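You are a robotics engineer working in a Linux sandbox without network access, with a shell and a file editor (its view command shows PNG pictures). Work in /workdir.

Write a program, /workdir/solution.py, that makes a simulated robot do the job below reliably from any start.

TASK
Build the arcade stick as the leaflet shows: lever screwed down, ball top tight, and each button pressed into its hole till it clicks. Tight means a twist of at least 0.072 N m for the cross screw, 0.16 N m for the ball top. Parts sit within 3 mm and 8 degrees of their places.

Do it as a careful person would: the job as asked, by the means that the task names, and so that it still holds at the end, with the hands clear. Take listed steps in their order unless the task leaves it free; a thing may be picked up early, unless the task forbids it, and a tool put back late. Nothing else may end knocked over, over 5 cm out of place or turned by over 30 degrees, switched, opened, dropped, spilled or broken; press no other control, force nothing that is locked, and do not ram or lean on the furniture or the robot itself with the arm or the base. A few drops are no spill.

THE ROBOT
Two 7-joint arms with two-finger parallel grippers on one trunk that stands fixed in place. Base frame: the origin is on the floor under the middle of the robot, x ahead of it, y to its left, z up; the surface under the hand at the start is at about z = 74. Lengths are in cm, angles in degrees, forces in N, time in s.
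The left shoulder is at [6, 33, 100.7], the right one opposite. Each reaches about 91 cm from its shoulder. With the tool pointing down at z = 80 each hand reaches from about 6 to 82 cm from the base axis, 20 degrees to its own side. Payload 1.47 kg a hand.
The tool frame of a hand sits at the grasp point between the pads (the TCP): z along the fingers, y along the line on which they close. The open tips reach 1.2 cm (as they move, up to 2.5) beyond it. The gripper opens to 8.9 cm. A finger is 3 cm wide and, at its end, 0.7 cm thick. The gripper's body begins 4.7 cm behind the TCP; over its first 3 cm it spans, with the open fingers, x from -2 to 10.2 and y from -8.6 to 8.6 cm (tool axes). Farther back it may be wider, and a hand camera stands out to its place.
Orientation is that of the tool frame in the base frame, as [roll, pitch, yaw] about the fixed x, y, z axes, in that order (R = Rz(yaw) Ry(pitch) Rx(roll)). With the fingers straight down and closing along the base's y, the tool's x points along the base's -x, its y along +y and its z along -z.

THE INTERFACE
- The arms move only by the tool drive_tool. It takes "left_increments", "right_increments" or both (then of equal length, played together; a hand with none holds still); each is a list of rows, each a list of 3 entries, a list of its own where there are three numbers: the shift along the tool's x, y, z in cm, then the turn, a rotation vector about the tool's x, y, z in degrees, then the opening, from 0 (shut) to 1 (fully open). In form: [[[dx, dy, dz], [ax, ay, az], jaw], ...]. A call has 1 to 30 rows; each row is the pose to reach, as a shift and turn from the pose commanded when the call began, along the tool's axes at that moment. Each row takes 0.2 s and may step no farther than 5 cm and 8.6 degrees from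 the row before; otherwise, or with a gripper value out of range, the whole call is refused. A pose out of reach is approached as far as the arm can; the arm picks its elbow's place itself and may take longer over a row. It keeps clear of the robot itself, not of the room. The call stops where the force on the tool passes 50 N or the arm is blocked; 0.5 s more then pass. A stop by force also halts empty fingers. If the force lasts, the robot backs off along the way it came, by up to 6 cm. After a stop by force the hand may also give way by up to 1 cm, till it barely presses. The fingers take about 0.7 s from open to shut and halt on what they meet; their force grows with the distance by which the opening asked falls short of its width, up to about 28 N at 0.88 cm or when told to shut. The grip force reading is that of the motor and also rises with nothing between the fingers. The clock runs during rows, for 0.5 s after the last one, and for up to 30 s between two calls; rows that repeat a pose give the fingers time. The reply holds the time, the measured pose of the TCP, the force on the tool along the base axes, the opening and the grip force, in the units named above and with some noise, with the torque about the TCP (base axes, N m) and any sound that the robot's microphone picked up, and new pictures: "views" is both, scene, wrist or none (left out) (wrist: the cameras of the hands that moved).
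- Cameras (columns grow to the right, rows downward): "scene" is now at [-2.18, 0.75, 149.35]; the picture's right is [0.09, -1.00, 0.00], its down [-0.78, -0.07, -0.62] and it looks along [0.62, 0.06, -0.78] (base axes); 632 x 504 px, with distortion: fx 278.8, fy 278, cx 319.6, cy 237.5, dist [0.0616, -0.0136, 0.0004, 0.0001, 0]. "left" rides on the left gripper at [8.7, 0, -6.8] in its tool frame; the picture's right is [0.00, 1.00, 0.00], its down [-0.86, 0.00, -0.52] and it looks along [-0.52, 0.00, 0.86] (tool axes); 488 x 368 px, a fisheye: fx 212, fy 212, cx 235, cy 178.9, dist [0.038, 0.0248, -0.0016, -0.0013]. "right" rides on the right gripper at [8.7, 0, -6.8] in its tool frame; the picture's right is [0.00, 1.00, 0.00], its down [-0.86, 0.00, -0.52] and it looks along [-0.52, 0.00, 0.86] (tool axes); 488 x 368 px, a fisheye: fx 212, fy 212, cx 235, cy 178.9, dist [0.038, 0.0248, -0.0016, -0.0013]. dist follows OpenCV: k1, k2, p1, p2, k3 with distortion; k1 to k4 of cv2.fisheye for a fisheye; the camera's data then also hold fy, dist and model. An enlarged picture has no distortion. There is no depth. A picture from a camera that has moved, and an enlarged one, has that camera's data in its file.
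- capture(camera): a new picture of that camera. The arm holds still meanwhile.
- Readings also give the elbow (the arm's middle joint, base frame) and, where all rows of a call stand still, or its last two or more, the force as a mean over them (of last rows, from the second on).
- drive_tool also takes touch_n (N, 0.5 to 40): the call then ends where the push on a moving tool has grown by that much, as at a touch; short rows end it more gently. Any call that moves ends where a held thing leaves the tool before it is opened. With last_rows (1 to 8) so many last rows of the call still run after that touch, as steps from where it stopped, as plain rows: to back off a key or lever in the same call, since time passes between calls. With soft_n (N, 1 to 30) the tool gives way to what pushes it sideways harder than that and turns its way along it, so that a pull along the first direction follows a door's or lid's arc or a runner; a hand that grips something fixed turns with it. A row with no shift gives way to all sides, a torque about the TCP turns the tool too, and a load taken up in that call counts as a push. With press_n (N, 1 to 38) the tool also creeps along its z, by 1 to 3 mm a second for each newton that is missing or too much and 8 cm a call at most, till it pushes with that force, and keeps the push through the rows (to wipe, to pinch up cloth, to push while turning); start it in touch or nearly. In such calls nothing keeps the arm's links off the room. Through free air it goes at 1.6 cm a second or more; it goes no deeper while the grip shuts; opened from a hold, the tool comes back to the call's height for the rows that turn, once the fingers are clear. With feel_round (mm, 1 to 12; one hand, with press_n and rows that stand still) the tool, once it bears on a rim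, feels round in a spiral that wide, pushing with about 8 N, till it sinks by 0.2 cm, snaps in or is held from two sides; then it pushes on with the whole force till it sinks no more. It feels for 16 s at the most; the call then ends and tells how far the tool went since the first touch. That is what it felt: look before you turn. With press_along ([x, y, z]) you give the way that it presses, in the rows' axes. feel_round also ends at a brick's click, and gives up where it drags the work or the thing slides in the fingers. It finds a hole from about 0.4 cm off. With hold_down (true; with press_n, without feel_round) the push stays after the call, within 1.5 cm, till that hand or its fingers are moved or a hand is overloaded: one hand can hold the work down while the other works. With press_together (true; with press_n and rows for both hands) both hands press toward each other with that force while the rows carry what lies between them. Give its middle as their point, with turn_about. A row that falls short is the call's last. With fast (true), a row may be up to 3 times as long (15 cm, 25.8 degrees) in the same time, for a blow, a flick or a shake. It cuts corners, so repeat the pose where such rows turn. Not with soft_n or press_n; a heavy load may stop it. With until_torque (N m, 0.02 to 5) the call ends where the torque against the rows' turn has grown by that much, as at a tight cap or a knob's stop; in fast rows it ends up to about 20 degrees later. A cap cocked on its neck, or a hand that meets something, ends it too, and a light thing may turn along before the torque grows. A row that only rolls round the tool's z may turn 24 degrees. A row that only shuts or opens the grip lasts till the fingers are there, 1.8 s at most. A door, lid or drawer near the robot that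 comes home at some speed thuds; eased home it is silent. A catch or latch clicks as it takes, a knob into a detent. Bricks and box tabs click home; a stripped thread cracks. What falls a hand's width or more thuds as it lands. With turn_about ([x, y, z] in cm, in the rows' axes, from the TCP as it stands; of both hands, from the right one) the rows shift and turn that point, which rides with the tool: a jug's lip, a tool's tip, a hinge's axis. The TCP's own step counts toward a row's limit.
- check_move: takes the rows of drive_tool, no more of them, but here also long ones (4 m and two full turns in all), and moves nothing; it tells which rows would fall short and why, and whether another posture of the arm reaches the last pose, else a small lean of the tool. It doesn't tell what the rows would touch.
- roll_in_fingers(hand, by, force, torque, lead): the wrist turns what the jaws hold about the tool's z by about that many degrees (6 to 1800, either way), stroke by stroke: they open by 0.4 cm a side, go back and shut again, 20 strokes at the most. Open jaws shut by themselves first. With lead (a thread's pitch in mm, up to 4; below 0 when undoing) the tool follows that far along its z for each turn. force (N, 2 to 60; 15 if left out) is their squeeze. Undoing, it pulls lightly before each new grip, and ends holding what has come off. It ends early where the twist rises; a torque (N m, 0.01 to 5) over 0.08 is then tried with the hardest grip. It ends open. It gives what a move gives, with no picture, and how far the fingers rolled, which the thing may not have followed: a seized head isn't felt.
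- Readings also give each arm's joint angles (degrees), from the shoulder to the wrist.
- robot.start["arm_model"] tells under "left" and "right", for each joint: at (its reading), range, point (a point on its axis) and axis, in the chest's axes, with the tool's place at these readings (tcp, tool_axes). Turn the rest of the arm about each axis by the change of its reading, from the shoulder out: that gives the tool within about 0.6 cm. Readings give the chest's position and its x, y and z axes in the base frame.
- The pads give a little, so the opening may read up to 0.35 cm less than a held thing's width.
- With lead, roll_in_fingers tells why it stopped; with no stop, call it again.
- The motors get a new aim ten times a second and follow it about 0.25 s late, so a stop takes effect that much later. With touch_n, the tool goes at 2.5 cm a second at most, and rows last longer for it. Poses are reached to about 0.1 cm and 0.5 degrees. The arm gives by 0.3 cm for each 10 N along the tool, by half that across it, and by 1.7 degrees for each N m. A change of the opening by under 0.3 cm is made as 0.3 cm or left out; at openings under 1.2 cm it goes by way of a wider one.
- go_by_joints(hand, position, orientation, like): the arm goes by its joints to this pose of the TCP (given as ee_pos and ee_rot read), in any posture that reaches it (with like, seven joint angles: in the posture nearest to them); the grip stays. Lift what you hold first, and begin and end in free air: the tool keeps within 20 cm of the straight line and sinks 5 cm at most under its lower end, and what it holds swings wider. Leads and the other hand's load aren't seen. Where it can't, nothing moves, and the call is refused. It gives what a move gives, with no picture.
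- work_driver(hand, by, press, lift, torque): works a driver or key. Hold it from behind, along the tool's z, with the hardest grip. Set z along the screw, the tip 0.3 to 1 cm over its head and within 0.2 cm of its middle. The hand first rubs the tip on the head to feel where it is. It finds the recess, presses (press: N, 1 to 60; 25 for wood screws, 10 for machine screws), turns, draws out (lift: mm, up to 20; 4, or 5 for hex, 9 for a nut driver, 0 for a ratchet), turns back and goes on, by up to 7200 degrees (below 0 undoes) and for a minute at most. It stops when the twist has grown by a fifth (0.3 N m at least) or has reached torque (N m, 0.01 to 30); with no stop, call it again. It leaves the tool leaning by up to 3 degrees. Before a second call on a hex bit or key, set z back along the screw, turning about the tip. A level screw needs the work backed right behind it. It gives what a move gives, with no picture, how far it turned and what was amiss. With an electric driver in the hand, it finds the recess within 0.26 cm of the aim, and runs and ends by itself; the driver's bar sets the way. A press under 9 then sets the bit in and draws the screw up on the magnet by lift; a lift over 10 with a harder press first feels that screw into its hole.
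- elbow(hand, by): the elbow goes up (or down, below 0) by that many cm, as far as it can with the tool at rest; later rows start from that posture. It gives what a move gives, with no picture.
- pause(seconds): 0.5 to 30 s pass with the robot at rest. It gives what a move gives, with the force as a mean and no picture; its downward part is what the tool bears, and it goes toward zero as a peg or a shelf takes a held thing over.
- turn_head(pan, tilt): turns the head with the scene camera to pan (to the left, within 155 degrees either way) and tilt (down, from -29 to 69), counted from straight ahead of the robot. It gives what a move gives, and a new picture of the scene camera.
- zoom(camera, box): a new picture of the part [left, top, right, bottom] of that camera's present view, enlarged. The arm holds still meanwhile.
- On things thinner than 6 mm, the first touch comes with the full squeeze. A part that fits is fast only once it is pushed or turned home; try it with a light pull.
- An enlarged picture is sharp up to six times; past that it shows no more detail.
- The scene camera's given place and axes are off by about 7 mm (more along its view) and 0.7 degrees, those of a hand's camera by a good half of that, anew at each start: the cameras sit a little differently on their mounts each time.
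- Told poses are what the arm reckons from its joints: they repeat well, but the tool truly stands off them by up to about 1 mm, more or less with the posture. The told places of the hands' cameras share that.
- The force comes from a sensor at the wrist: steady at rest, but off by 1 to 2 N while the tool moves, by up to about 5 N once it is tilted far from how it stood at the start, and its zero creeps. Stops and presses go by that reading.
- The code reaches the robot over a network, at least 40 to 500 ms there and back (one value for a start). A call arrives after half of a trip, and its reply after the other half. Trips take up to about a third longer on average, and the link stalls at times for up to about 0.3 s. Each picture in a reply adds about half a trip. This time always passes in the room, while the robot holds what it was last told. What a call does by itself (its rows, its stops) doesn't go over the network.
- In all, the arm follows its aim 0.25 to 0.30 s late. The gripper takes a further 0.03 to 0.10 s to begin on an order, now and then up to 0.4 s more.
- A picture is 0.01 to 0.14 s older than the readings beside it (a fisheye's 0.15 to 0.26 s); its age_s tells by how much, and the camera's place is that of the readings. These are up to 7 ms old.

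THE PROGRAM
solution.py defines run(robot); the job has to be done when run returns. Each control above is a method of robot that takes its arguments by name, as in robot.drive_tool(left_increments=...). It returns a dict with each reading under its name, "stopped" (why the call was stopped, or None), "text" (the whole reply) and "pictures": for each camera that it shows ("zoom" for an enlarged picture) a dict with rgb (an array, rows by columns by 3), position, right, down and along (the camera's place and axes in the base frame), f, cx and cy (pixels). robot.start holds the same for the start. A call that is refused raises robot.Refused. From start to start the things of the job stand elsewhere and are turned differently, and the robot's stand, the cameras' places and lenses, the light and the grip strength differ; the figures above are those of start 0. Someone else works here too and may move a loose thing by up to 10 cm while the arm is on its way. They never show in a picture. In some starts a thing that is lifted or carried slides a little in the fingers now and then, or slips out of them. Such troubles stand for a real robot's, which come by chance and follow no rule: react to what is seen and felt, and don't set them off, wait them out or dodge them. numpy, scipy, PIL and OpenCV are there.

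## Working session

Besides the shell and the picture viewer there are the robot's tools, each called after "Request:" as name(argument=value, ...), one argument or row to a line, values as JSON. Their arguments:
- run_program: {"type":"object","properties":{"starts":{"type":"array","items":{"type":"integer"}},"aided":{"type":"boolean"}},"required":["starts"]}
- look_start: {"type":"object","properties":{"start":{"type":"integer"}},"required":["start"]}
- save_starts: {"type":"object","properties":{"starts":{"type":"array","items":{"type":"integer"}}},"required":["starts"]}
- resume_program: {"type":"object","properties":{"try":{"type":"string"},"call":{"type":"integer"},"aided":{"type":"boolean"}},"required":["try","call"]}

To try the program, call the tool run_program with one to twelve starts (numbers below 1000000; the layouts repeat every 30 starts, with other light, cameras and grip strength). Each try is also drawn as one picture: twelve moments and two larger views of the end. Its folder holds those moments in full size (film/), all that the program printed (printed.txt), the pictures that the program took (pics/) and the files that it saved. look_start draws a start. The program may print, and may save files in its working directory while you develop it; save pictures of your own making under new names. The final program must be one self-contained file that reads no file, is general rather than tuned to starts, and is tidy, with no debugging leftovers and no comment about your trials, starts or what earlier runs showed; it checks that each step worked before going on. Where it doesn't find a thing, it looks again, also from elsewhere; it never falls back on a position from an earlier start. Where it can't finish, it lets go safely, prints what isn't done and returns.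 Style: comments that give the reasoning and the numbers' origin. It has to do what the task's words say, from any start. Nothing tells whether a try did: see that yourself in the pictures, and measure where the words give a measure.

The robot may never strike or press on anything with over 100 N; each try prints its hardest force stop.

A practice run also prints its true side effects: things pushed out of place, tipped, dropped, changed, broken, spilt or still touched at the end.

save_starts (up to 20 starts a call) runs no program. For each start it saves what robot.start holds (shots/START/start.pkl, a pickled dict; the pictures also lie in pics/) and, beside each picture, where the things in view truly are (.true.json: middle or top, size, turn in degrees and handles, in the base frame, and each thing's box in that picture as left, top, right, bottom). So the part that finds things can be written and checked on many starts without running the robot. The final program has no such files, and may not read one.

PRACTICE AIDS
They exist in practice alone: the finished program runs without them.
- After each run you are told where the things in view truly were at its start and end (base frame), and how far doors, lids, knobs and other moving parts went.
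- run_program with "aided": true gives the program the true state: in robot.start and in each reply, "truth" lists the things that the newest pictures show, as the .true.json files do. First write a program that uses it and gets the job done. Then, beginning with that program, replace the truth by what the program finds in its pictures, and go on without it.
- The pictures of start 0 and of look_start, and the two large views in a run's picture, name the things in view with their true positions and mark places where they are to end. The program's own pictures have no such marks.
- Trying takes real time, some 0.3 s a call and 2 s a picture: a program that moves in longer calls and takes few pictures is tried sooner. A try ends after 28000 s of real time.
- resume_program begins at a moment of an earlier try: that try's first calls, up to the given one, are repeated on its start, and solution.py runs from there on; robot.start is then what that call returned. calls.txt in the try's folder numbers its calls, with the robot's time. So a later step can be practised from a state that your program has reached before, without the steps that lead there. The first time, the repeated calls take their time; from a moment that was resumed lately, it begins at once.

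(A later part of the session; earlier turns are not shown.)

```bash
cd /workdir/dev && cat p6_handling.py
```

```text
# ---------------------------------------------------------------- taking, carrying and setting down

class Grip:
    """A way to take a part: its `point` comes to lie at `hold` in the tool frame.

    The fingers come down from `rise` above, `opening` apart, and should then read `width`. The tool
    may have any of `facings` (counted from the part's x, each at its cost) and of `leans`. For a `low`
    part the fingertips have to stand on what it lies on.
    """

    def __init__(self, point, hold, opening, width, facings, leans=(0,), rise=4.0, costs=0.0, low=False):
        self.point, self.hold = np.array(point, float), np.array(hold, float)
        self.opening, self.width, self.facings, self.leans = opening, width, facings, leans
        self.rise, self.costs, self.low = rise, costs, low

    def poses(self, origin, axes, lean):
        tools = np.array([tool_axes(bearing(axes[:, 1]) - 90 + facing, lean) for facing in self.facings])
        return origin + axes @ self.point - tools @ self.hold, tools


ALL_ROUND = range(0, 360, 15)
FAR_LEANS = (0, 15, 30, 45, 60)     # each 15 degrees add about 5 cm of reach
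# Round parts are held near the pads' lowest corner, so that a leaning hand still brings them far down.
RIM_HOLD = (-0.6, 0, 1.7)
# A screw is held by its head in that very corner, where its shank can swing clear of the pads.
HEAD_HOLD = (-1.12, 0, 2.09)


def button_grip(name, leans):
    flange = 2 * BUTTON_HOLES[name][1] + 0.3
    return Grip(2.62 * UP, RIM_HOLD, flange + 1.3, flange, ALL_ROUND, leans)


# The grips by which things can be put into their places ...
FITTING_GRIPS = {
    'lever': Grip(2.35 * UP, tip_reach(PLATE_WIDTH) * UP, 5.8, PLATE_WIDTH, (90, 270), rise=6.5),
    'driver': Grip(19.6 * UP, (0, 0, 0), 6.2, DRIVER_SIDE, (90, 270), rise=8.5),
    'washer': Grip(-0.1 * UP, RIM_HOLD, 5.0, 3.7, ALL_ROUND, (0, 10, 20, 30)),
    'ball': Grip((0, 0, 0), 1.5 * UP, 5.0, 3.36, ALL_ROUND, rise=4.5),
    **{name: Grip(0.15 * UP, HEAD_HOLD, 2.2, 0.88, (0,), low=True) for name in SCREWS},
    **{name: button_grip(name, (0, 10, 20, 30, 40)) for name in BUTTON_HOLES}}
# ... and the freer ones by which they can be fetched to where those are possible.
ASKEW = np.arange(-45, 46, 15)
MOVING_GRIPS = {
    'lever': Grip(5.6 * UP, (-0.4, 0, 1.8), 2.6, 0.9, ALL_ROUND, FAR_LEANS),
    'washer': FITTING_GRIPS['washer'],
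    'ball': Grip((0, 0, 0), (-0.2, 0, 1.9), 5.0, 3.36, ALL_ROUND, FAR_LEANS, rise=4.5),
    **{name: Grip(0.15 * UP, HEAD_HOLD, 2.4, 0.88, np.r_[ASKEW, ASKEW + 180], FAR_LEANS,
                  costs=np.tile(np.abs(ASKEW) / 30, 2), low=True) for name in SCREWS},
    **{name: button_grip(name, FAR_LEANS) for name in BUTTON_HOLES}}


def turning_grip(name, tilt):
    """A grip across the plane in which a part is tilted, so that leaning the hand turns the part up."""
    if name == 'ball':
        point, width = 0, FITTING_GRIPS[name].width
    elif name in SCREWS:
        point, width = -1.2, 0.47       # by the shank
    elif tilt == 180:
        point, width = 0.85, 2 * BUTTON_HOLES[name][1] - 0.05     # by the body, above the flange
    else:
        point, width = 2.62, FITTING_GRIPS[name].width
    # Beyond these leans the camera or the wrist comes down on the table.
    return Grip(point * UP, (0, 0, 2.2 if name in SCREWS else 1.9), width + 1.6, width, (0, 180), range(-40, 66, 5))


def grip_for(bench, name, grips):
    """The grip from this table, unless the part lies so that it needs another."""
    grip, (origin, axes) = grips[name], bench.pose(name)
    tilt = KINDS[name].nearest_rest(axes)
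    if name != 'ball' and tilt not in (0, 80):
        return turning_grip(name, tilt)
    height = (origin + axes @ grip.point - bench.floor(origin))[2]
    if (name == 'washer' or name in BUTTON_HOLES) and height < 0.9:
        return Grip(grip.point, (tip_reach(grip.width) - height) * UP, grip.opening, grip.width, ALL_ROUND, low=True)
    return grip


def merits(hand, positions, tools, width, rise, load=NOTHING, skip=()):
    """How good each of these working poses is, with the way down to it; minus infinity if it can't be had."""
    # The fingertips may be meant to touch down, so the pose itself is judged 0.45 higher.
    clear = np.minimum(hand.rate(positions + 0.45 * UP, tools, width, skip=skip),
                       hand.rate(positions + rise * UP, tools, width, load, skip) - 0.5)
    away = (positions - hand.arm.shoulder)[:, :2]
    outward = (unit(away) * unit(tools[:, :2, 0])).sum(1)
    stretch = np.maximum(np.linalg.norm(away, axis=1) - 55, 0)
    return np.where(clear > 0.3, np.minimum(clear, 1.5) + 0.3 * outward - 0.02 * stretch, -np.inf)


class Targets:
    """Poses at any of which a part may be let go, coming down from `rise` above; each may have a bonus."""

    def __init__(self, origins, axes, rise, bonus=0.0):
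        self.origins, self.axes, self.rise, self.bonus = np.broadcast_to(origins, (len(axes), 3)), axes, rise, bonus

    def merits(self, hand, held):
        return self.bonus + merits(hand, *held.tool_poses(self.origins, self.axes), held.grip.opening, self.rise,
                                   held.spheres(), [held.name])

    def approach(self, hand):
        """Carries the held part over the best of the poses, and returns that."""
        merit = self.merits(hand, hand.held)
        for k in np.argsort(-merit)[:6]:
            if merit[k] > -np.inf and hand.travel(*hand.held.tool_poses(self.origins[k] + self.rise * UP, self.axes[k])):
                return self.origins[k], self.axes[k]
        raise Failed(f'the {hand.held.name} cannot be carried to its place')


def best_way(bench, name, grip, targets):
    """The grip with the hand, lean and facing by which a part is best taken to a target; None if there is none."""
    origin, axes = bench.pose(name)
    best, way = -np.inf, None
    for hand in bench.hands:
        for lean in grip.leans:
            positions, tools = grip.poses(origin, axes, lean)
            taking = merits(hand, positions, tools, grip.opening, grip.rise, skip=[name]) - grip.costs - abs(lean) / 40
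            # From opposite sides a tilted part is turned in opposite ways; otherwise all facings carry alike.
            for k in np.argsort(-taking)[:2 if len(taking) == 2 else 1]:
                if taking[k] > -np.inf:
                    held = Held(name, grip, (origin - positions[k]) @ tools[k], tools[k].T @ axes, 0)
                    merit = taking[k] + targets.merits(hand, held).max()
                    if merit > best:
                        best, way = merit, (grip, hand, lean, k)
    return way


def close_on(bench, name, grip, hand, lean, k):
    """Looks at a thing once more, comes down round it and shuts the fingers on it."""
    def pose(rise):
        positions, tools = grip.poses(*bench.pose(name), lean)
        return positions[k] + rise * UP, tools[k]

    from_above = bench.in_sight(hand.camera.eyes(*pose(grip.rise))[None], name)[0]
    if not from_above and bench.peer(hand, name):
        bench.sight(hand, name)
    hand.opening = grip.opening
    hand.go(*pose(grip.rise))
    if from_above:
        bench.sight(hand, name, focus=pose(-2)[0] if name == 'case' else None)
    hand.move(*pose(grip.rise - 0.5))
    # Heights are known to 0.1, so for a low part the fingers go on till they touch.
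    position, tool = pose(-0.15 if grip.low else 0)
    hand.lower(position, tool, slowly=0.5 if grip.low else 0.1, touch_n=3 if grip.low else 5)
    if hand.position[2] - position[2] > 0.45:
        raise Failed(f'the fingers met something on the way down to the {name}')
    if abs(hand.set_opening(0) - grip.width) > 0.33:
        hand.set_opening(grip.opening)
        raise Failed(f'the fingers did not get hold of the {name}')


def take(bench, name, grip, hand, lean, k):
    close_on(bench, name, grip, hand, lean, k)
    origin, axes = bench.pose(name)
    tilt = KINDS[name].nearest_rest(axes)
    if name in BUTTON_HOLES and tilt == 0:      # the pads set a cocked button straight
        origin, axes = origin + (axes - np.eye(3)) @ grip.point, np.eye(3)
    origin, axes = hand.to_tool(origin), hand.axes.T @ axes
    origin[1] -= (origin + axes @ grip.point)[1]        # the fingers have centred it
    hand.held = Held(name, grip, origin, axes, tilt)
    bench.forget(name)
    if hand.shift(grip.rise * UP, step=0.5, touch_n=15) or abs(hand.width - grip.width) > 0.4:
        let_go(hand, grip.rise)
        raise Failed(f'the {name} did not come up with the hand')
    return hand


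def let_go(hand, rise):
    """Opens just enough to free the part, and goes straight up."""
    hand.part_with()
    hand.set_opening(hand.width + 0.9)
    hand.shift(rise * UP, step=1.0)


def resting_places(bench, name, user, tilt, drop=0.0):
    """Targets for a part at this tilt, `drop` above free spots of the table where the hand `user` can take it upright."""
    kind = KINDS[name]
    spots = np.array([(x, y, TABLE + drop) for x in range(36, 67, 3) for y in range(-36, 37, 3)], float)
    # The taller a thing is, the more room the hand needs beside it.
    free = np.min([block.level_distance(spots) - 0.3 * (block.top - TABLE) for block in bench.room.blocks([name])], 0)
    reach = np.linalg.norm((spots - user.arm.shoulder)[:, :2], axis=1)
    bonus = np.where((free > kind.size + 1) & (reach > 33) & (reach < 62), np.minimum(free - kind.size, 7) / 3, -np.inf)
    bonus -= 0.02 * np.abs(reach - 50)
    origins, axes, bonuses = [], [], []
    for _ in range(8):
        spot, outward = spots[bonus.argmax()], bearing(spots[bonus.argmax()] - user.arm.shoulder)
        # A screw is taken facing its head, and the wrist can't face the shoulder.
        for yaw in range(-120, 121, 30) if name in SCREWS else range(0, 360, 30):
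            for column, value in zip((origins, axes, bonuses), (*kind.resting(spot, outward + yaw, tilt), bonus.max())):
                column.append(value)
        bonus[np.linalg.norm(spots - spot, axis=1) < 8] = -np.inf
    return Targets(np.array(origins), np.array(axes), 4.0, np.array(bonuses))


def set_down(bench, hand, targets):
    held = hand.held
    origin, axes = targets.approach(hand)
    position, tool = held.tool_poses(origin - 0.3 * UP, axes)
    hand.lower(position, tool, slowly=1.6 if held.name in SCREWS else 1.0, touch_n=3)
    if hand.position[2] - position[2] > 1.7:
        hand.shift(targets.rise * UP)
        raise Failed(f'the spot for the {held.name} is not free')
    let_go(hand, held.grip.rise)
    bench.put(held.name, origin, axes)


def carry_over(bench, name, grip, targets):
    """Takes a part to one of these resting places. False if there is no way."""
    way = best_way(bench, name, grip, targets)
    if way:
        set_down(bench, take(bench, name, *way), targets)
        if name != 'ball' and tilt_of(bench.pose(name)[1]) > 30:     # on its side it may have rolled
            bench.inspect(name, bench.middle(name), span=2.0)
    return way is not None


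def shunt(bench, name, user):
    """Moves a part, as it lies, to a free spot within the upright reach of the hand `user`."""
    targets = resting_places(bench, name, user, KINDS[name].nearest_rest(bench.pose(name)[1]))
    if not carry_over(bench, name, grip_for(bench, name, MOVING_GRIPS), targets):
        raise Failed(f'neither hand can get at the {name}')


def turn_over(bench, name, user, goal):
    """Sets a part down at the tilt `goal`, which may differ from its own by 100 degrees. False if there is no way."""
    origin, axes = bench.pose(name)
    tilt = KINDS[name].nearest_rest(axes)
    # Held by its shank, a screw is too thin to be set right down by a leaning hand.
    targets = resting_places(bench, name, user, goal, drop=1.2 if name in SCREWS else 0)
    # Standing on an end, it can be tipped in any direction.
    for yaw in bearing(origin - user.arm.shoulder) + np.array([0, 40, -40, 80, -80]) if tilt % 180 == 0 else [bearing(axes[:, 2])]:
        bench.put(name, origin, tipped(yaw, tilt_of(axes)))
        if carry_over(bench, name, turning_grip(name, tilt), targets):
            return True
    return False


def fetch(bench, name, targets):
    """Takes a part by its fitting grip, first turning it up or moving it if need be. Returns the hand."""
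    user, needed = bench.nearer_hand(targets.origins[0]), next(iter(KINDS[name].rests), 0)
    for _ in range(7):
        if name != 'ball' or bench.circle_ball():
            tilt = KINDS[name].nearest_rest(bench.pose(name)[1])
            if tilt == needed:
                way = best_way(bench, name, grip_for(bench, name, FITTING_GRIPS), targets)
                if way:
                    return take(bench, name, *way)
            elif turn_over(bench, name, user, needed if tilt - needed <= 100 else 85):
                continue
        if name not in MOVING_GRIPS:
            break
        shunt(bench, name, user)
    raise Failed(f'the {name} cannot be taken so that it reaches its place')


# ---------------------------------------------------------------- putting one thing into another

class WouldNotGoIn(Failed):
    """A part met something at every try."""


class Mating:
    """How a part goes in: its leading point `tip` is taken `depth` past the mouth, and is in from `enough` on.

    The mouth is looked at with the tip `up` above it and `back` from the camera, clear of the line of sight.
    The way down ends at a push of `force`.
    """

    def __init__(self, tip, depth, enough, up, back, yaws=ALL_ROUND, force=4):
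        self.tip, self.depth, self.enough, self.force = tip * UP, depth, enough, force
        self.up, self.back, self.yaws = up, back, yaws

    def targets(self, mouth, axes):
        return Targets(mouth - self.depth * UP - self.tip, turn(np.outer(self.yaws, UP)) @ axes, self.depth + 2.5)


# Where to try after a miss, along and across the fingers: the cameras are least sure along them.
NUDGES = 0.1 * np.array([(0, 0), (0, 0), (1, 0), (-1, 0), (0, 0.8), (0, -0.8), (2, 0), (-2, 0),
                         (1, 1), (-1, -1), (1, -1), (-1, 1)])


def line_up(bench, hand, mating, mouth, aim):
    """Looks at the held part and at the mouth. Returns the tool's pose that puts the tip into the mouth."""
    held, (point, axes) = hand.held, mouth()
    _, target = mating.targets(point, axes).approach(hand)
    yaw = target @ axes.T
    bench.sight_held(hand)
    position, tool = held.tool_poses(point - mating.tip, target)
    if not hand.travel(position + mating.up * UP - mating.back * heading(bearing(tool[:, 0])), tool):
        hand.go(position + 2.5 * UP, tool)
    point, axes = aim()
    return held.tool_poses(point - mating.tip, yaw @ axes)


def insert(bench, hand, mating, mouth, aim):
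    """Lowers the held part into place. mouth() gives the mouth's pose as it is known, aim() after a new look."""
    for nudge in NUDGES:
        position, tool = line_up(bench, hand, mating, mouth, aim)
        position = position + nudge @ [heading(bearing(tool[:, 0]) + a) for a in (0, 90)]
        hand.move(position + max(hand.position[2] - position[2], 0.6) * UP, tool)
        hand.move(position + 0.45 * UP, tool, step=0.7)
        hand.lower(position - mating.depth * UP, tool, slowly=mating.depth + 0.33, touch_n=mating.force)
        if position[2] - hand.position[2] > mating.enough:
            return
        hand.move(at_height(hand.position, position[2] + 2.5))
    raise WouldNotGoIn(f'the {hand.held.name} would not go in')
```

```bash
cd /workdir/dev && cat p7_steps.py
```

```text
# ---------------------------------------------------------------- bringing the case within reach

# The driver stands on the left, and with it in its hand the left arm reaches 66 from its shoulder.
# Pressing a button takes an upright hand, which reaches 72. A little is kept in hand on both.
DRIVING_REACH, PRESSING_REACH = 64.5, 69.5
DRIVER_BERTH = 14       # the hand, turning the ball, sweeps 12 round the lever

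# The case is pinched between a side of the square hole and the wall next to it, 1.6 deep.
PINCHES = ([Grip((-8, y, 0), (tip_reach(FULL_OPEN) - 1.6) * UP, FULL_OPEN, 7.26, (0, 180), (0, 8)) for y in (-5.37, 5.37)]
           + [Grip((-12.12, 0, 0), (tip_reach(6.4) - 1.6) * UP, 6.4, 4.76, (90, 270), (0, 8))])


def reach_to_spare(bench, origins, axes):
    """By how much all the work on the case would lie within reach, for each of these places of it."""
    def gaps(points, place):
        return np.linalg.norm((origins[:, None] + np.array(points) @ axes.T - place)[..., :2], axis=2)

    holes = [hole for hole, _ in BUTTON_HOLES.values()]
    nearer = np.minimum(*(gaps(holes, hand.arm.shoulder) for hand in bench.hands))
    return np.min([DRIVING_REACH - gaps(SCREW_HOLES, bench.left.arm.shoulder).max(1), PRESSING_REACH - nearer.max(1),
                   gaps([SQUARE_HOLE], bench.middle('block'))[:, 0] - DRIVER_BERTH], 0)


def best_pinch(bench, shift, skip):
    """The grip, hand, lean and facing by which the case is best slid by `shift`; None if there is none."""
    best, way = -np.inf, None
    for grip in PINCHES:
        for hand in bench.hands:
            for lean in grip.leans:
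                positions, tools = grip.poses(*bench.pose('case'), lean)
                merit = np.min([merits(hand, positions + share * shift, tools, grip.opening, grip.rise, skip=['case', *skip])
                                for share in np.linspace(0, 1, 4)], 0) - lean / 8 + 0.1 * grip.width
                if merit.max() > best:
                    best, way = merit.max(), (grip, hand, lean, merit.argmax())
    return way


def plan_slide(bench):
    """The least slide that brings the case within reach, and the loose parts that lie in its way."""
    origin, axes = bench.pose('case')
    rim = rectangle(origin, CASE_LENGTH, CASE_WIDTH, axes, 14)[:, 0]
    rim = np.vstack([rim, origin + (np.array([(1, 1), (1, -1), (-1, 1), (-1, -1)]) * [CASE_LENGTH / 2, CASE_WIDTH / 2]) @ axes[:, :2].T])
    shifts = np.array([(x, y, 0) for x in range(-30, 7) for y in range(-20, 21)], float)
    shifts = shifts[(reach_to_spare(bench, origin + shifts, axes) > 1.5) & (shifts[:, 0] + rim[:, 0].min() > 30)]
    swept = rim + np.linspace(0, 1, 12)[:, None, None, None] * shifts[:, None]
    cost, in_way = np.linalg.norm(shifts, axis=1), {}
    for name, blocks in bench.room.items():
        if name != 'case':
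            gaps = np.min([block.level_distance(swept).min(2) for block in blocks], 0)
            in_way[name] = gaps.min(0) < np.minimum(2.5, gaps[0] - 0.3)
            cost = cost + np.where(in_way[name], 10 if name in MOVING_GRIPS else np.inf, 0)     # a part to move costs as much as 10 cm
    for k in np.argsort(cost)[:12]:
        names = [name for name in in_way if in_way[name][k]]
        if cost[k] < np.inf and best_pinch(bench, shifts[k], names):
            return shifts[k], names
    return None, []


def bring_case_within_reach(bench):
    for _ in range(3):
        origin, axes = bench.pose('case')
        if reach_to_spare(bench, origin[None], axes)[0] > 0:
            return
        shift, in_way = plan_slide(bench)
        if shift is None:
            return      # the margins are generous, so the work may still go where the case is
        for name in in_way:
            bench.room['path'] = [Block(origin + share * shift, TABLE, CASE_LENGTH, CASE_WIDTH, bearing(axes[:, 0]), 1.5)
                                  for share in np.linspace(0, 1, 5)]
            try:
                shunt(bench, name, bench.nearer_hand(bench.middle(name) + bench.seat(name)[0]))
            finally:
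                del bench.room['path']
        way = best_pinch(bench, shift, ())
        if way is None:
            raise Failed('the case cannot be taken hold of')
        grip, hand = way[:2]
        close_on(bench, 'case', *way)
        start = hand.position
        hand.shift(shift, step=0.7)
        origin, axes = bench.pose('case')
        bench.put('case', origin + (hand.position - start) * [1, 1, 0], axes)
        hand.set_opening(grip.opening)
        hand.shift(8 * UP * (level_gap(hand.position, hand.arm.shoulder) < 66) + 4 * UP)
        # The pinch is off the middle, so the case may have turned in it on the way.
        bench.sight(hand, 'case', span=4, focus=bench.seat('lever')[0] + 3 * UP)


# ---------------------------------------------------------------- the leaflet's steps

def on_case(bench, hand, point):
    """The two functions that `insert` needs for a mouth at this point of the case's frame."""
    def mouth():
        origin, axes = bench.pose('case')
        return origin + axes @ point, axes

    def aim():
        bench.sight(hand, 'case', focus=at_height(mouth()[0], CASE_TOP))
        return mouth()
    return mouth, aim


def fit_part(bench, name, mating, point):
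    """Fetches a part and lowers it into the mouth at this point of the case. Returns the hand, still shut."""
    origin, axes = bench.pose('case')
    hand = fetch(bench, name, mating.targets(origin + axes @ point, axes))
    insert(bench, hand, mating, *on_case(bench, hand, point))
    return hand


def leave_seated(bench, hand):
    """Lets a part go, and checks that it has dropped into its seat."""
    name = hand.held.name
    let_go(hand, hand.held.grip.rise)
    hand.set_opening(FULL_OPEN)
    if not bench.confirm(hand, name):
        raise Failed(f'the {name} has not dropped into its place')


def set_lever_in(bench, name):
    # The fingertips stand out 0.65 under the plate, so the lever drops by that much.
    leave_seated(bench, fit_part(bench, name, Mating(0, 2.3, 1.6, up=2.5, back=4, yaws=(0, 180)), SQUARE_HOLE))


def stand_screw_up(bench, hand):
    """Swings a screw from across the fingers to along them, by leaning its shank on a wall of the case.

    The head stays 0.7 above the case's edge and a shank's radius outside it, while the hand turns from
    a lean of 50 degrees to upright. The screw turns between the pads at about 4 N.
    """
    if bench.peer(hand, 'case'):
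        bench.sight(hand, 'case')
    walls = [(np.array([side * CASE_LENGTH / 2, along, 0]), 90 - 90 * side) for side in (-1, 1) for along in range(-6, 7, 3)]
    walls += [(np.array([along, side * CASE_WIDTH / 2, 0]), 90 * side) for side in (-1, 1) for along in range(-12, 13, 3)]

    def pose(wall, lean, out, up):
        (point, angle), (origin, axes) = wall, bench.pose('case')
        tool = tool_axes(bearing(axes[:, 0]) + angle, lean)
        return origin + axes @ (point + out * heading(angle)) + up * UP - tool @ head, tool

    head = hand.held.origin + hand.held.axes @ hand.held.grip.point
    merit = np.min([merits(hand, *map(np.array, zip(*(pose(wall, lean, 1.5, 0.7) for wall in walls))), hand.width, 3, skip=['case'])
                    for lean in (50, 25, 0)], 0)
    merit -= 0.01 * np.array([level_gap(pose(wall, 0, 0, 0)[0], hand.position) for wall in walls])
    wall = next((walls[k] for k in np.argsort(-merit)[:6] if merit[k] > -np.inf and hand.travel(*pose(walls[k], 50, 2.5, 3.5))), None)
    if wall is None:
        raise Failed('no wall of the case is free to stand the screw up on')
    held = hand.held

    def slant():
        return math.degrees(math.atan2(held.axes[0, 2], -held.axes[2, 2]))

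    for gap in (0.25, 0.12, 0):
        head, lean = held.origin + held.axes @ held.grip.point, min(50, slant() - 15)
        hand.move(*pose(wall, lean, 1.6, 2), about=head)
        hand.move(*pose(wall, lean, 1.6, 0.7))
        hand.move(*pose(wall, lean, gap + 0.15, 0.7), step=0.3)
        hand.move(*pose(wall, 0, gap, 0.7), about=head)
        hand.move(*pose(wall, 0, 1.5, 0.7))
        hand.move(*pose(wall, 0, 1.5, 3.5))
        swing = turn([0, slant() - 10, 0])
        held.origin, held.axes = head + swing @ (held.origin - head), swing @ held.axes
        bench.sight_held(hand)
        if slant() < 28:
            return
    raise Failed('the screw would not stand up in the fingers')


def set_screw_in(bench, name):
    point, (origin, axes) = SEATS[name], bench.pose('case')
    # The screw will be swung by about 75 degrees between the fingers, which the plan has to allow for.
    slanted = np.array([tipped(yaw, 75) for yaw in ALL_ROUND])
    hand = fetch(bench, name, Targets(origin + axes @ point + 0.8 * UP, slanted, 3.5))
    stand_screw_up(bench, hand)
    mouth, sight_case = on_case(bench, hand, point)

    def aim():
        hole, axes = sight_case()
        view = hand.camera.look(hole, 1.5)
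        _, hole, _ = search(view, PLATE_HOLE, [(hole, axes)], 0.25, 0.02)
        hole, _, share = settle([view], PLATE_HOLE, hole, axes, 0.1 * LEVEL, [], (0.05, 0.03))
        return (hole, axes) if share > LEAST_SHARE else mouth()

    insert(bench, hand, Mating(-SCREW_LENGTH, 0.75, 0.14, up=1.6, back=0.8), mouth, aim)
    leave_seated(bench, hand)


def drive_screw(bench, name):
    # A screw that stands loose in its hole has the top of its head 0.95 above the plate.
    mating, point = Mating(0, 0, 0, up=1.6, back=0.8, yaws=range(0, 360, 30)), SEATS[name] + 0.95 * UP
    origin, axes = bench.pose('case')
    hand = bench.left if bench.left.held else bench.right if bench.right.held else fetch(
        bench, 'driver', mating.targets(origin + axes @ point, axes))
    for nudge in 2.5 * NUDGES[1:6]:
        position, tool = line_up(bench, hand, mating, *on_case(bench, hand, point))
        position = position + nudge @ [heading(bearing(tool[:, 0]) + a) for a in (0, 90)]
        hand.move(position + 1.2 * UP, tool)
        hand.move(position + 0.7 * UP, tool)
        # The driver's own clutch lets go at 0.3 N m or more, well over the 0.072 that are asked for.
        hand.heard = ''
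        reply = hand.read(bench.robot.work_driver(hand=hand.name, by=7200, press=12, lift=4))
        hand.move(at_height(hand.position, position[2] + 2.5), tool)
        if 'twist' in str(reply['stopped']) and 'click' in hand.heard:
            return
    raise Failed(f'the {name} could not be driven home')


def put_driver_back(bench):
    for hand in bench.hands:
        if hand.held and hand.held.name == 'driver':
            def mouth():
                origin, axes = bench.pose('block')
                return origin + BLOCK_HEIGHT * UP, axes

            def aim():
                bench.sight(hand, 'block')
                return mouth()

            depth = TABLE + BLOCK_HEIGHT - DRIVER_TIP
            insert(bench, hand, Mating(0, depth + 0.1, depth - 0.5, up=2.5, back=2.5, yaws=(0, 180), force=9), mouth, aim)
            pose = hand.held.pose(hand)
            let_go(hand, 7)
            bench.put('driver', *pose)


SHAFT_TOP = SEATS['lever'] + LEVER_HEIGHT * UP


def put_washer_on(bench, name):
    # It is let go 1.6 above its seat, where leaning fingers still clear the screws' heads.
    leave_seated(bench, fit_part(bench, name, Mating(-0.2, 2.1, 1.4, up=2, back=3), SHAFT_TOP))


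def grip_ball_on_shaft(bench):
    """Shuts a hand on the ball where the thread begins, which is 0.45 inside its hole. Returns the hand."""
    origin, axes = bench.pose('ball')
    if level_gap(origin, bench.seat('ball')[0]) < 0.5:
        way = best_way(bench, 'ball', FITTING_GRIPS['ball'], Targets(origin, np.array([tipped(yaw, 0) for yaw in ALL_ROUND]), 1.0))
        if way is None:
            raise Failed('the ball top cannot be reached on the shaft')
        close_on(bench, 'ball', *way)
        return way[1]
    try:
        hand = fit_part(bench, 'ball', Mating(-BALL_FLAT, 0.7, 0.28, up=2, back=3), SHAFT_TOP)
    except WouldNotGoIn:
        # Its hole may lie askew, yet too low to be seen. A quarter turn brings it into view.
        free_hands(bench)
        turn_over(bench, 'ball', bench.nearer_hand(bench.middle('ball')), 85)
        raise
    hand.part_with()
    return hand


def screw_ball_on(bench, name):
    hand = grip_ball_on_shaft(bench)
    bench.forget(name)
    for _ in range(4):
        # 0.16 N m are asked for; the rest covers the error of the wrist's sensor.
        reply = hand.read(bench.robot.roll_in_fingers(hand=hand.name, by=1800, force=15, torque=0.25, lead=1.0))
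        if 'twist' in str(reply['stopped']):
            break
    hand.set_opening(5)
    hand.shift(4.5 * UP)
    if 'twist' not in str(reply['stopped']) or not bench.confirm(hand, name):
        raise Failed('the ball top did not screw down')


def set_button_in(bench, name):
    # Its foot is rounded off by 0.4, so from about that depth on it finds its way. It is let go with the
    # fingertips 1 above the case, over the caps of its neighbours.
    leave_seated(bench, fit_part(bench, name, Mating(0, 0.8, 0.35, up=2, back=3, force=5), BUTTON_HOLES[name][0]))


def press_button(bench, name):
    cap = bench.seat(name)[0] + BUTTON_HEIGHT * UP
    tools = np.array([tool_axes(facing) for facing in ALL_ROUND])
    positions = np.tile(cap + tip_reach(0) * UP, (len(tools), 1))
    options = [(merit - 0.02 * level_gap(hand.position, cap), hand, tool)
               for hand in bench.hands for merit, tool in zip(merits(hand, positions, tools, 0, 3), tools)]
    merit, hand, tool = max(options, key=lambda option: option[0])
    if merit == -np.inf:
        raise Failed(f'the {name} button is out of reach')
    hand.opening, hand.heard = 0, ''
    hand.go(positions[0] + 3 * UP, tool)
    hand.lower(positions[0] - 0.5 * UP, tool, slowly=1.2, touch_n=4)
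    if not -0.45 < hand.position[2] - positions[0, 2] < 0.7:
        raise Failed(f'the {name} button is not under the fingers')
    # Push fits take up to about 35 N; the arm gives 0.3 cm for 10 N, so the last steps add 4 N each.
    for force in (15, 26, 33, 38, None, None):
        if 'snap' in hand.heard or 'click' in hand.heard:
            break
        if force:
            hand.hold(6, press_n=force)
        elif hand.force[2] < 42:
            hand.shift(-0.12 * UP)
    hand.shift(3 * UP)
    if 'snap' not in hand.heard and 'click' not in hand.heard:
        raise Failed(f'the {name} button did not click')


# ---------------------------------------------------------------- the whole job

def free_hands(bench):
    """After a mishap: backs off, and puts away whatever is still held."""
    for hand in bench.hands:
        if hand.position[2] < 100:
            hand.shift(4 * UP, touch_n=10)
        if hand.held and abs(hand.width - hand.held.grip.width) > 0.5:
            hand.part_with()
        if hand.held and hand.held.name == 'driver':
            put_driver_back(bench)
        elif hand.held:
            if hand.held.name in SCREWS:
                hand.held.origin, hand.held.axes = hand.held.as_taken       # set on its tip, it lies down by itself
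            set_down(bench, hand, resting_places(bench, hand.held.name, hand, hand.held.tilt))


SEATING_STEPS = (set_lever_in, set_screw_in, put_washer_on, set_button_in)


def persist(bench, step, *arguments):
    """Does a step. After a mishap it frees the hands, looks the table over again and starts the step anew."""
    mishap = None
    for _ in range(6):
        try:
            if mishap:
                try:
                    free_hands(bench)
                except Failed:
                    bench.survey()
                    free_hands(bench)
                if step != Bench.survey:
                    bench.survey()
            if step in SEATING_STEPS and arguments[0] in bench.placed:
                return None     # it has fallen right into its place
            return step(bench, *arguments)
        except Failed as failure:
            mishap = failure
            print(f'Setback: {mishap}.')
    raise mishap


def run(robot):
    bench = Bench(robot)
    steps = [('find the parts', Bench.survey), ('bring the case within reach', bring_case_within_reach),
             ('set the lever in', set_lever_in, 'lever')]
    steps += [(f'set the {name} in', set_screw_in, name) for name in SCREWS]
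    steps += [(f'drive the {name}', drive_screw, name) for name in SCREWS]
    steps += [('put the driver back', put_driver_back), ('put the washer on', put_washer_on, 'washer'),
              ('screw the ball top on', screw_ball_on, 'ball')]
    for name in BUTTON_HOLES:
        steps += [(f'set the {name} button in', set_button_in, name), (f'press the {name} button home', press_button, name)]
    try:
        while steps:
            persist(bench, *steps[0][1:])
            steps.pop(0)
        print('The arcade stick is built.')
    except Failed:
        print('Not done: ' + '; '.join(step[0] for step in steps) + '.')
        try:
            free_hands(bench)
        except Failed as failure:
            print(f'Still in the hand: {failure}.')
    for hand in bench.hands:
        hand.rest()
```

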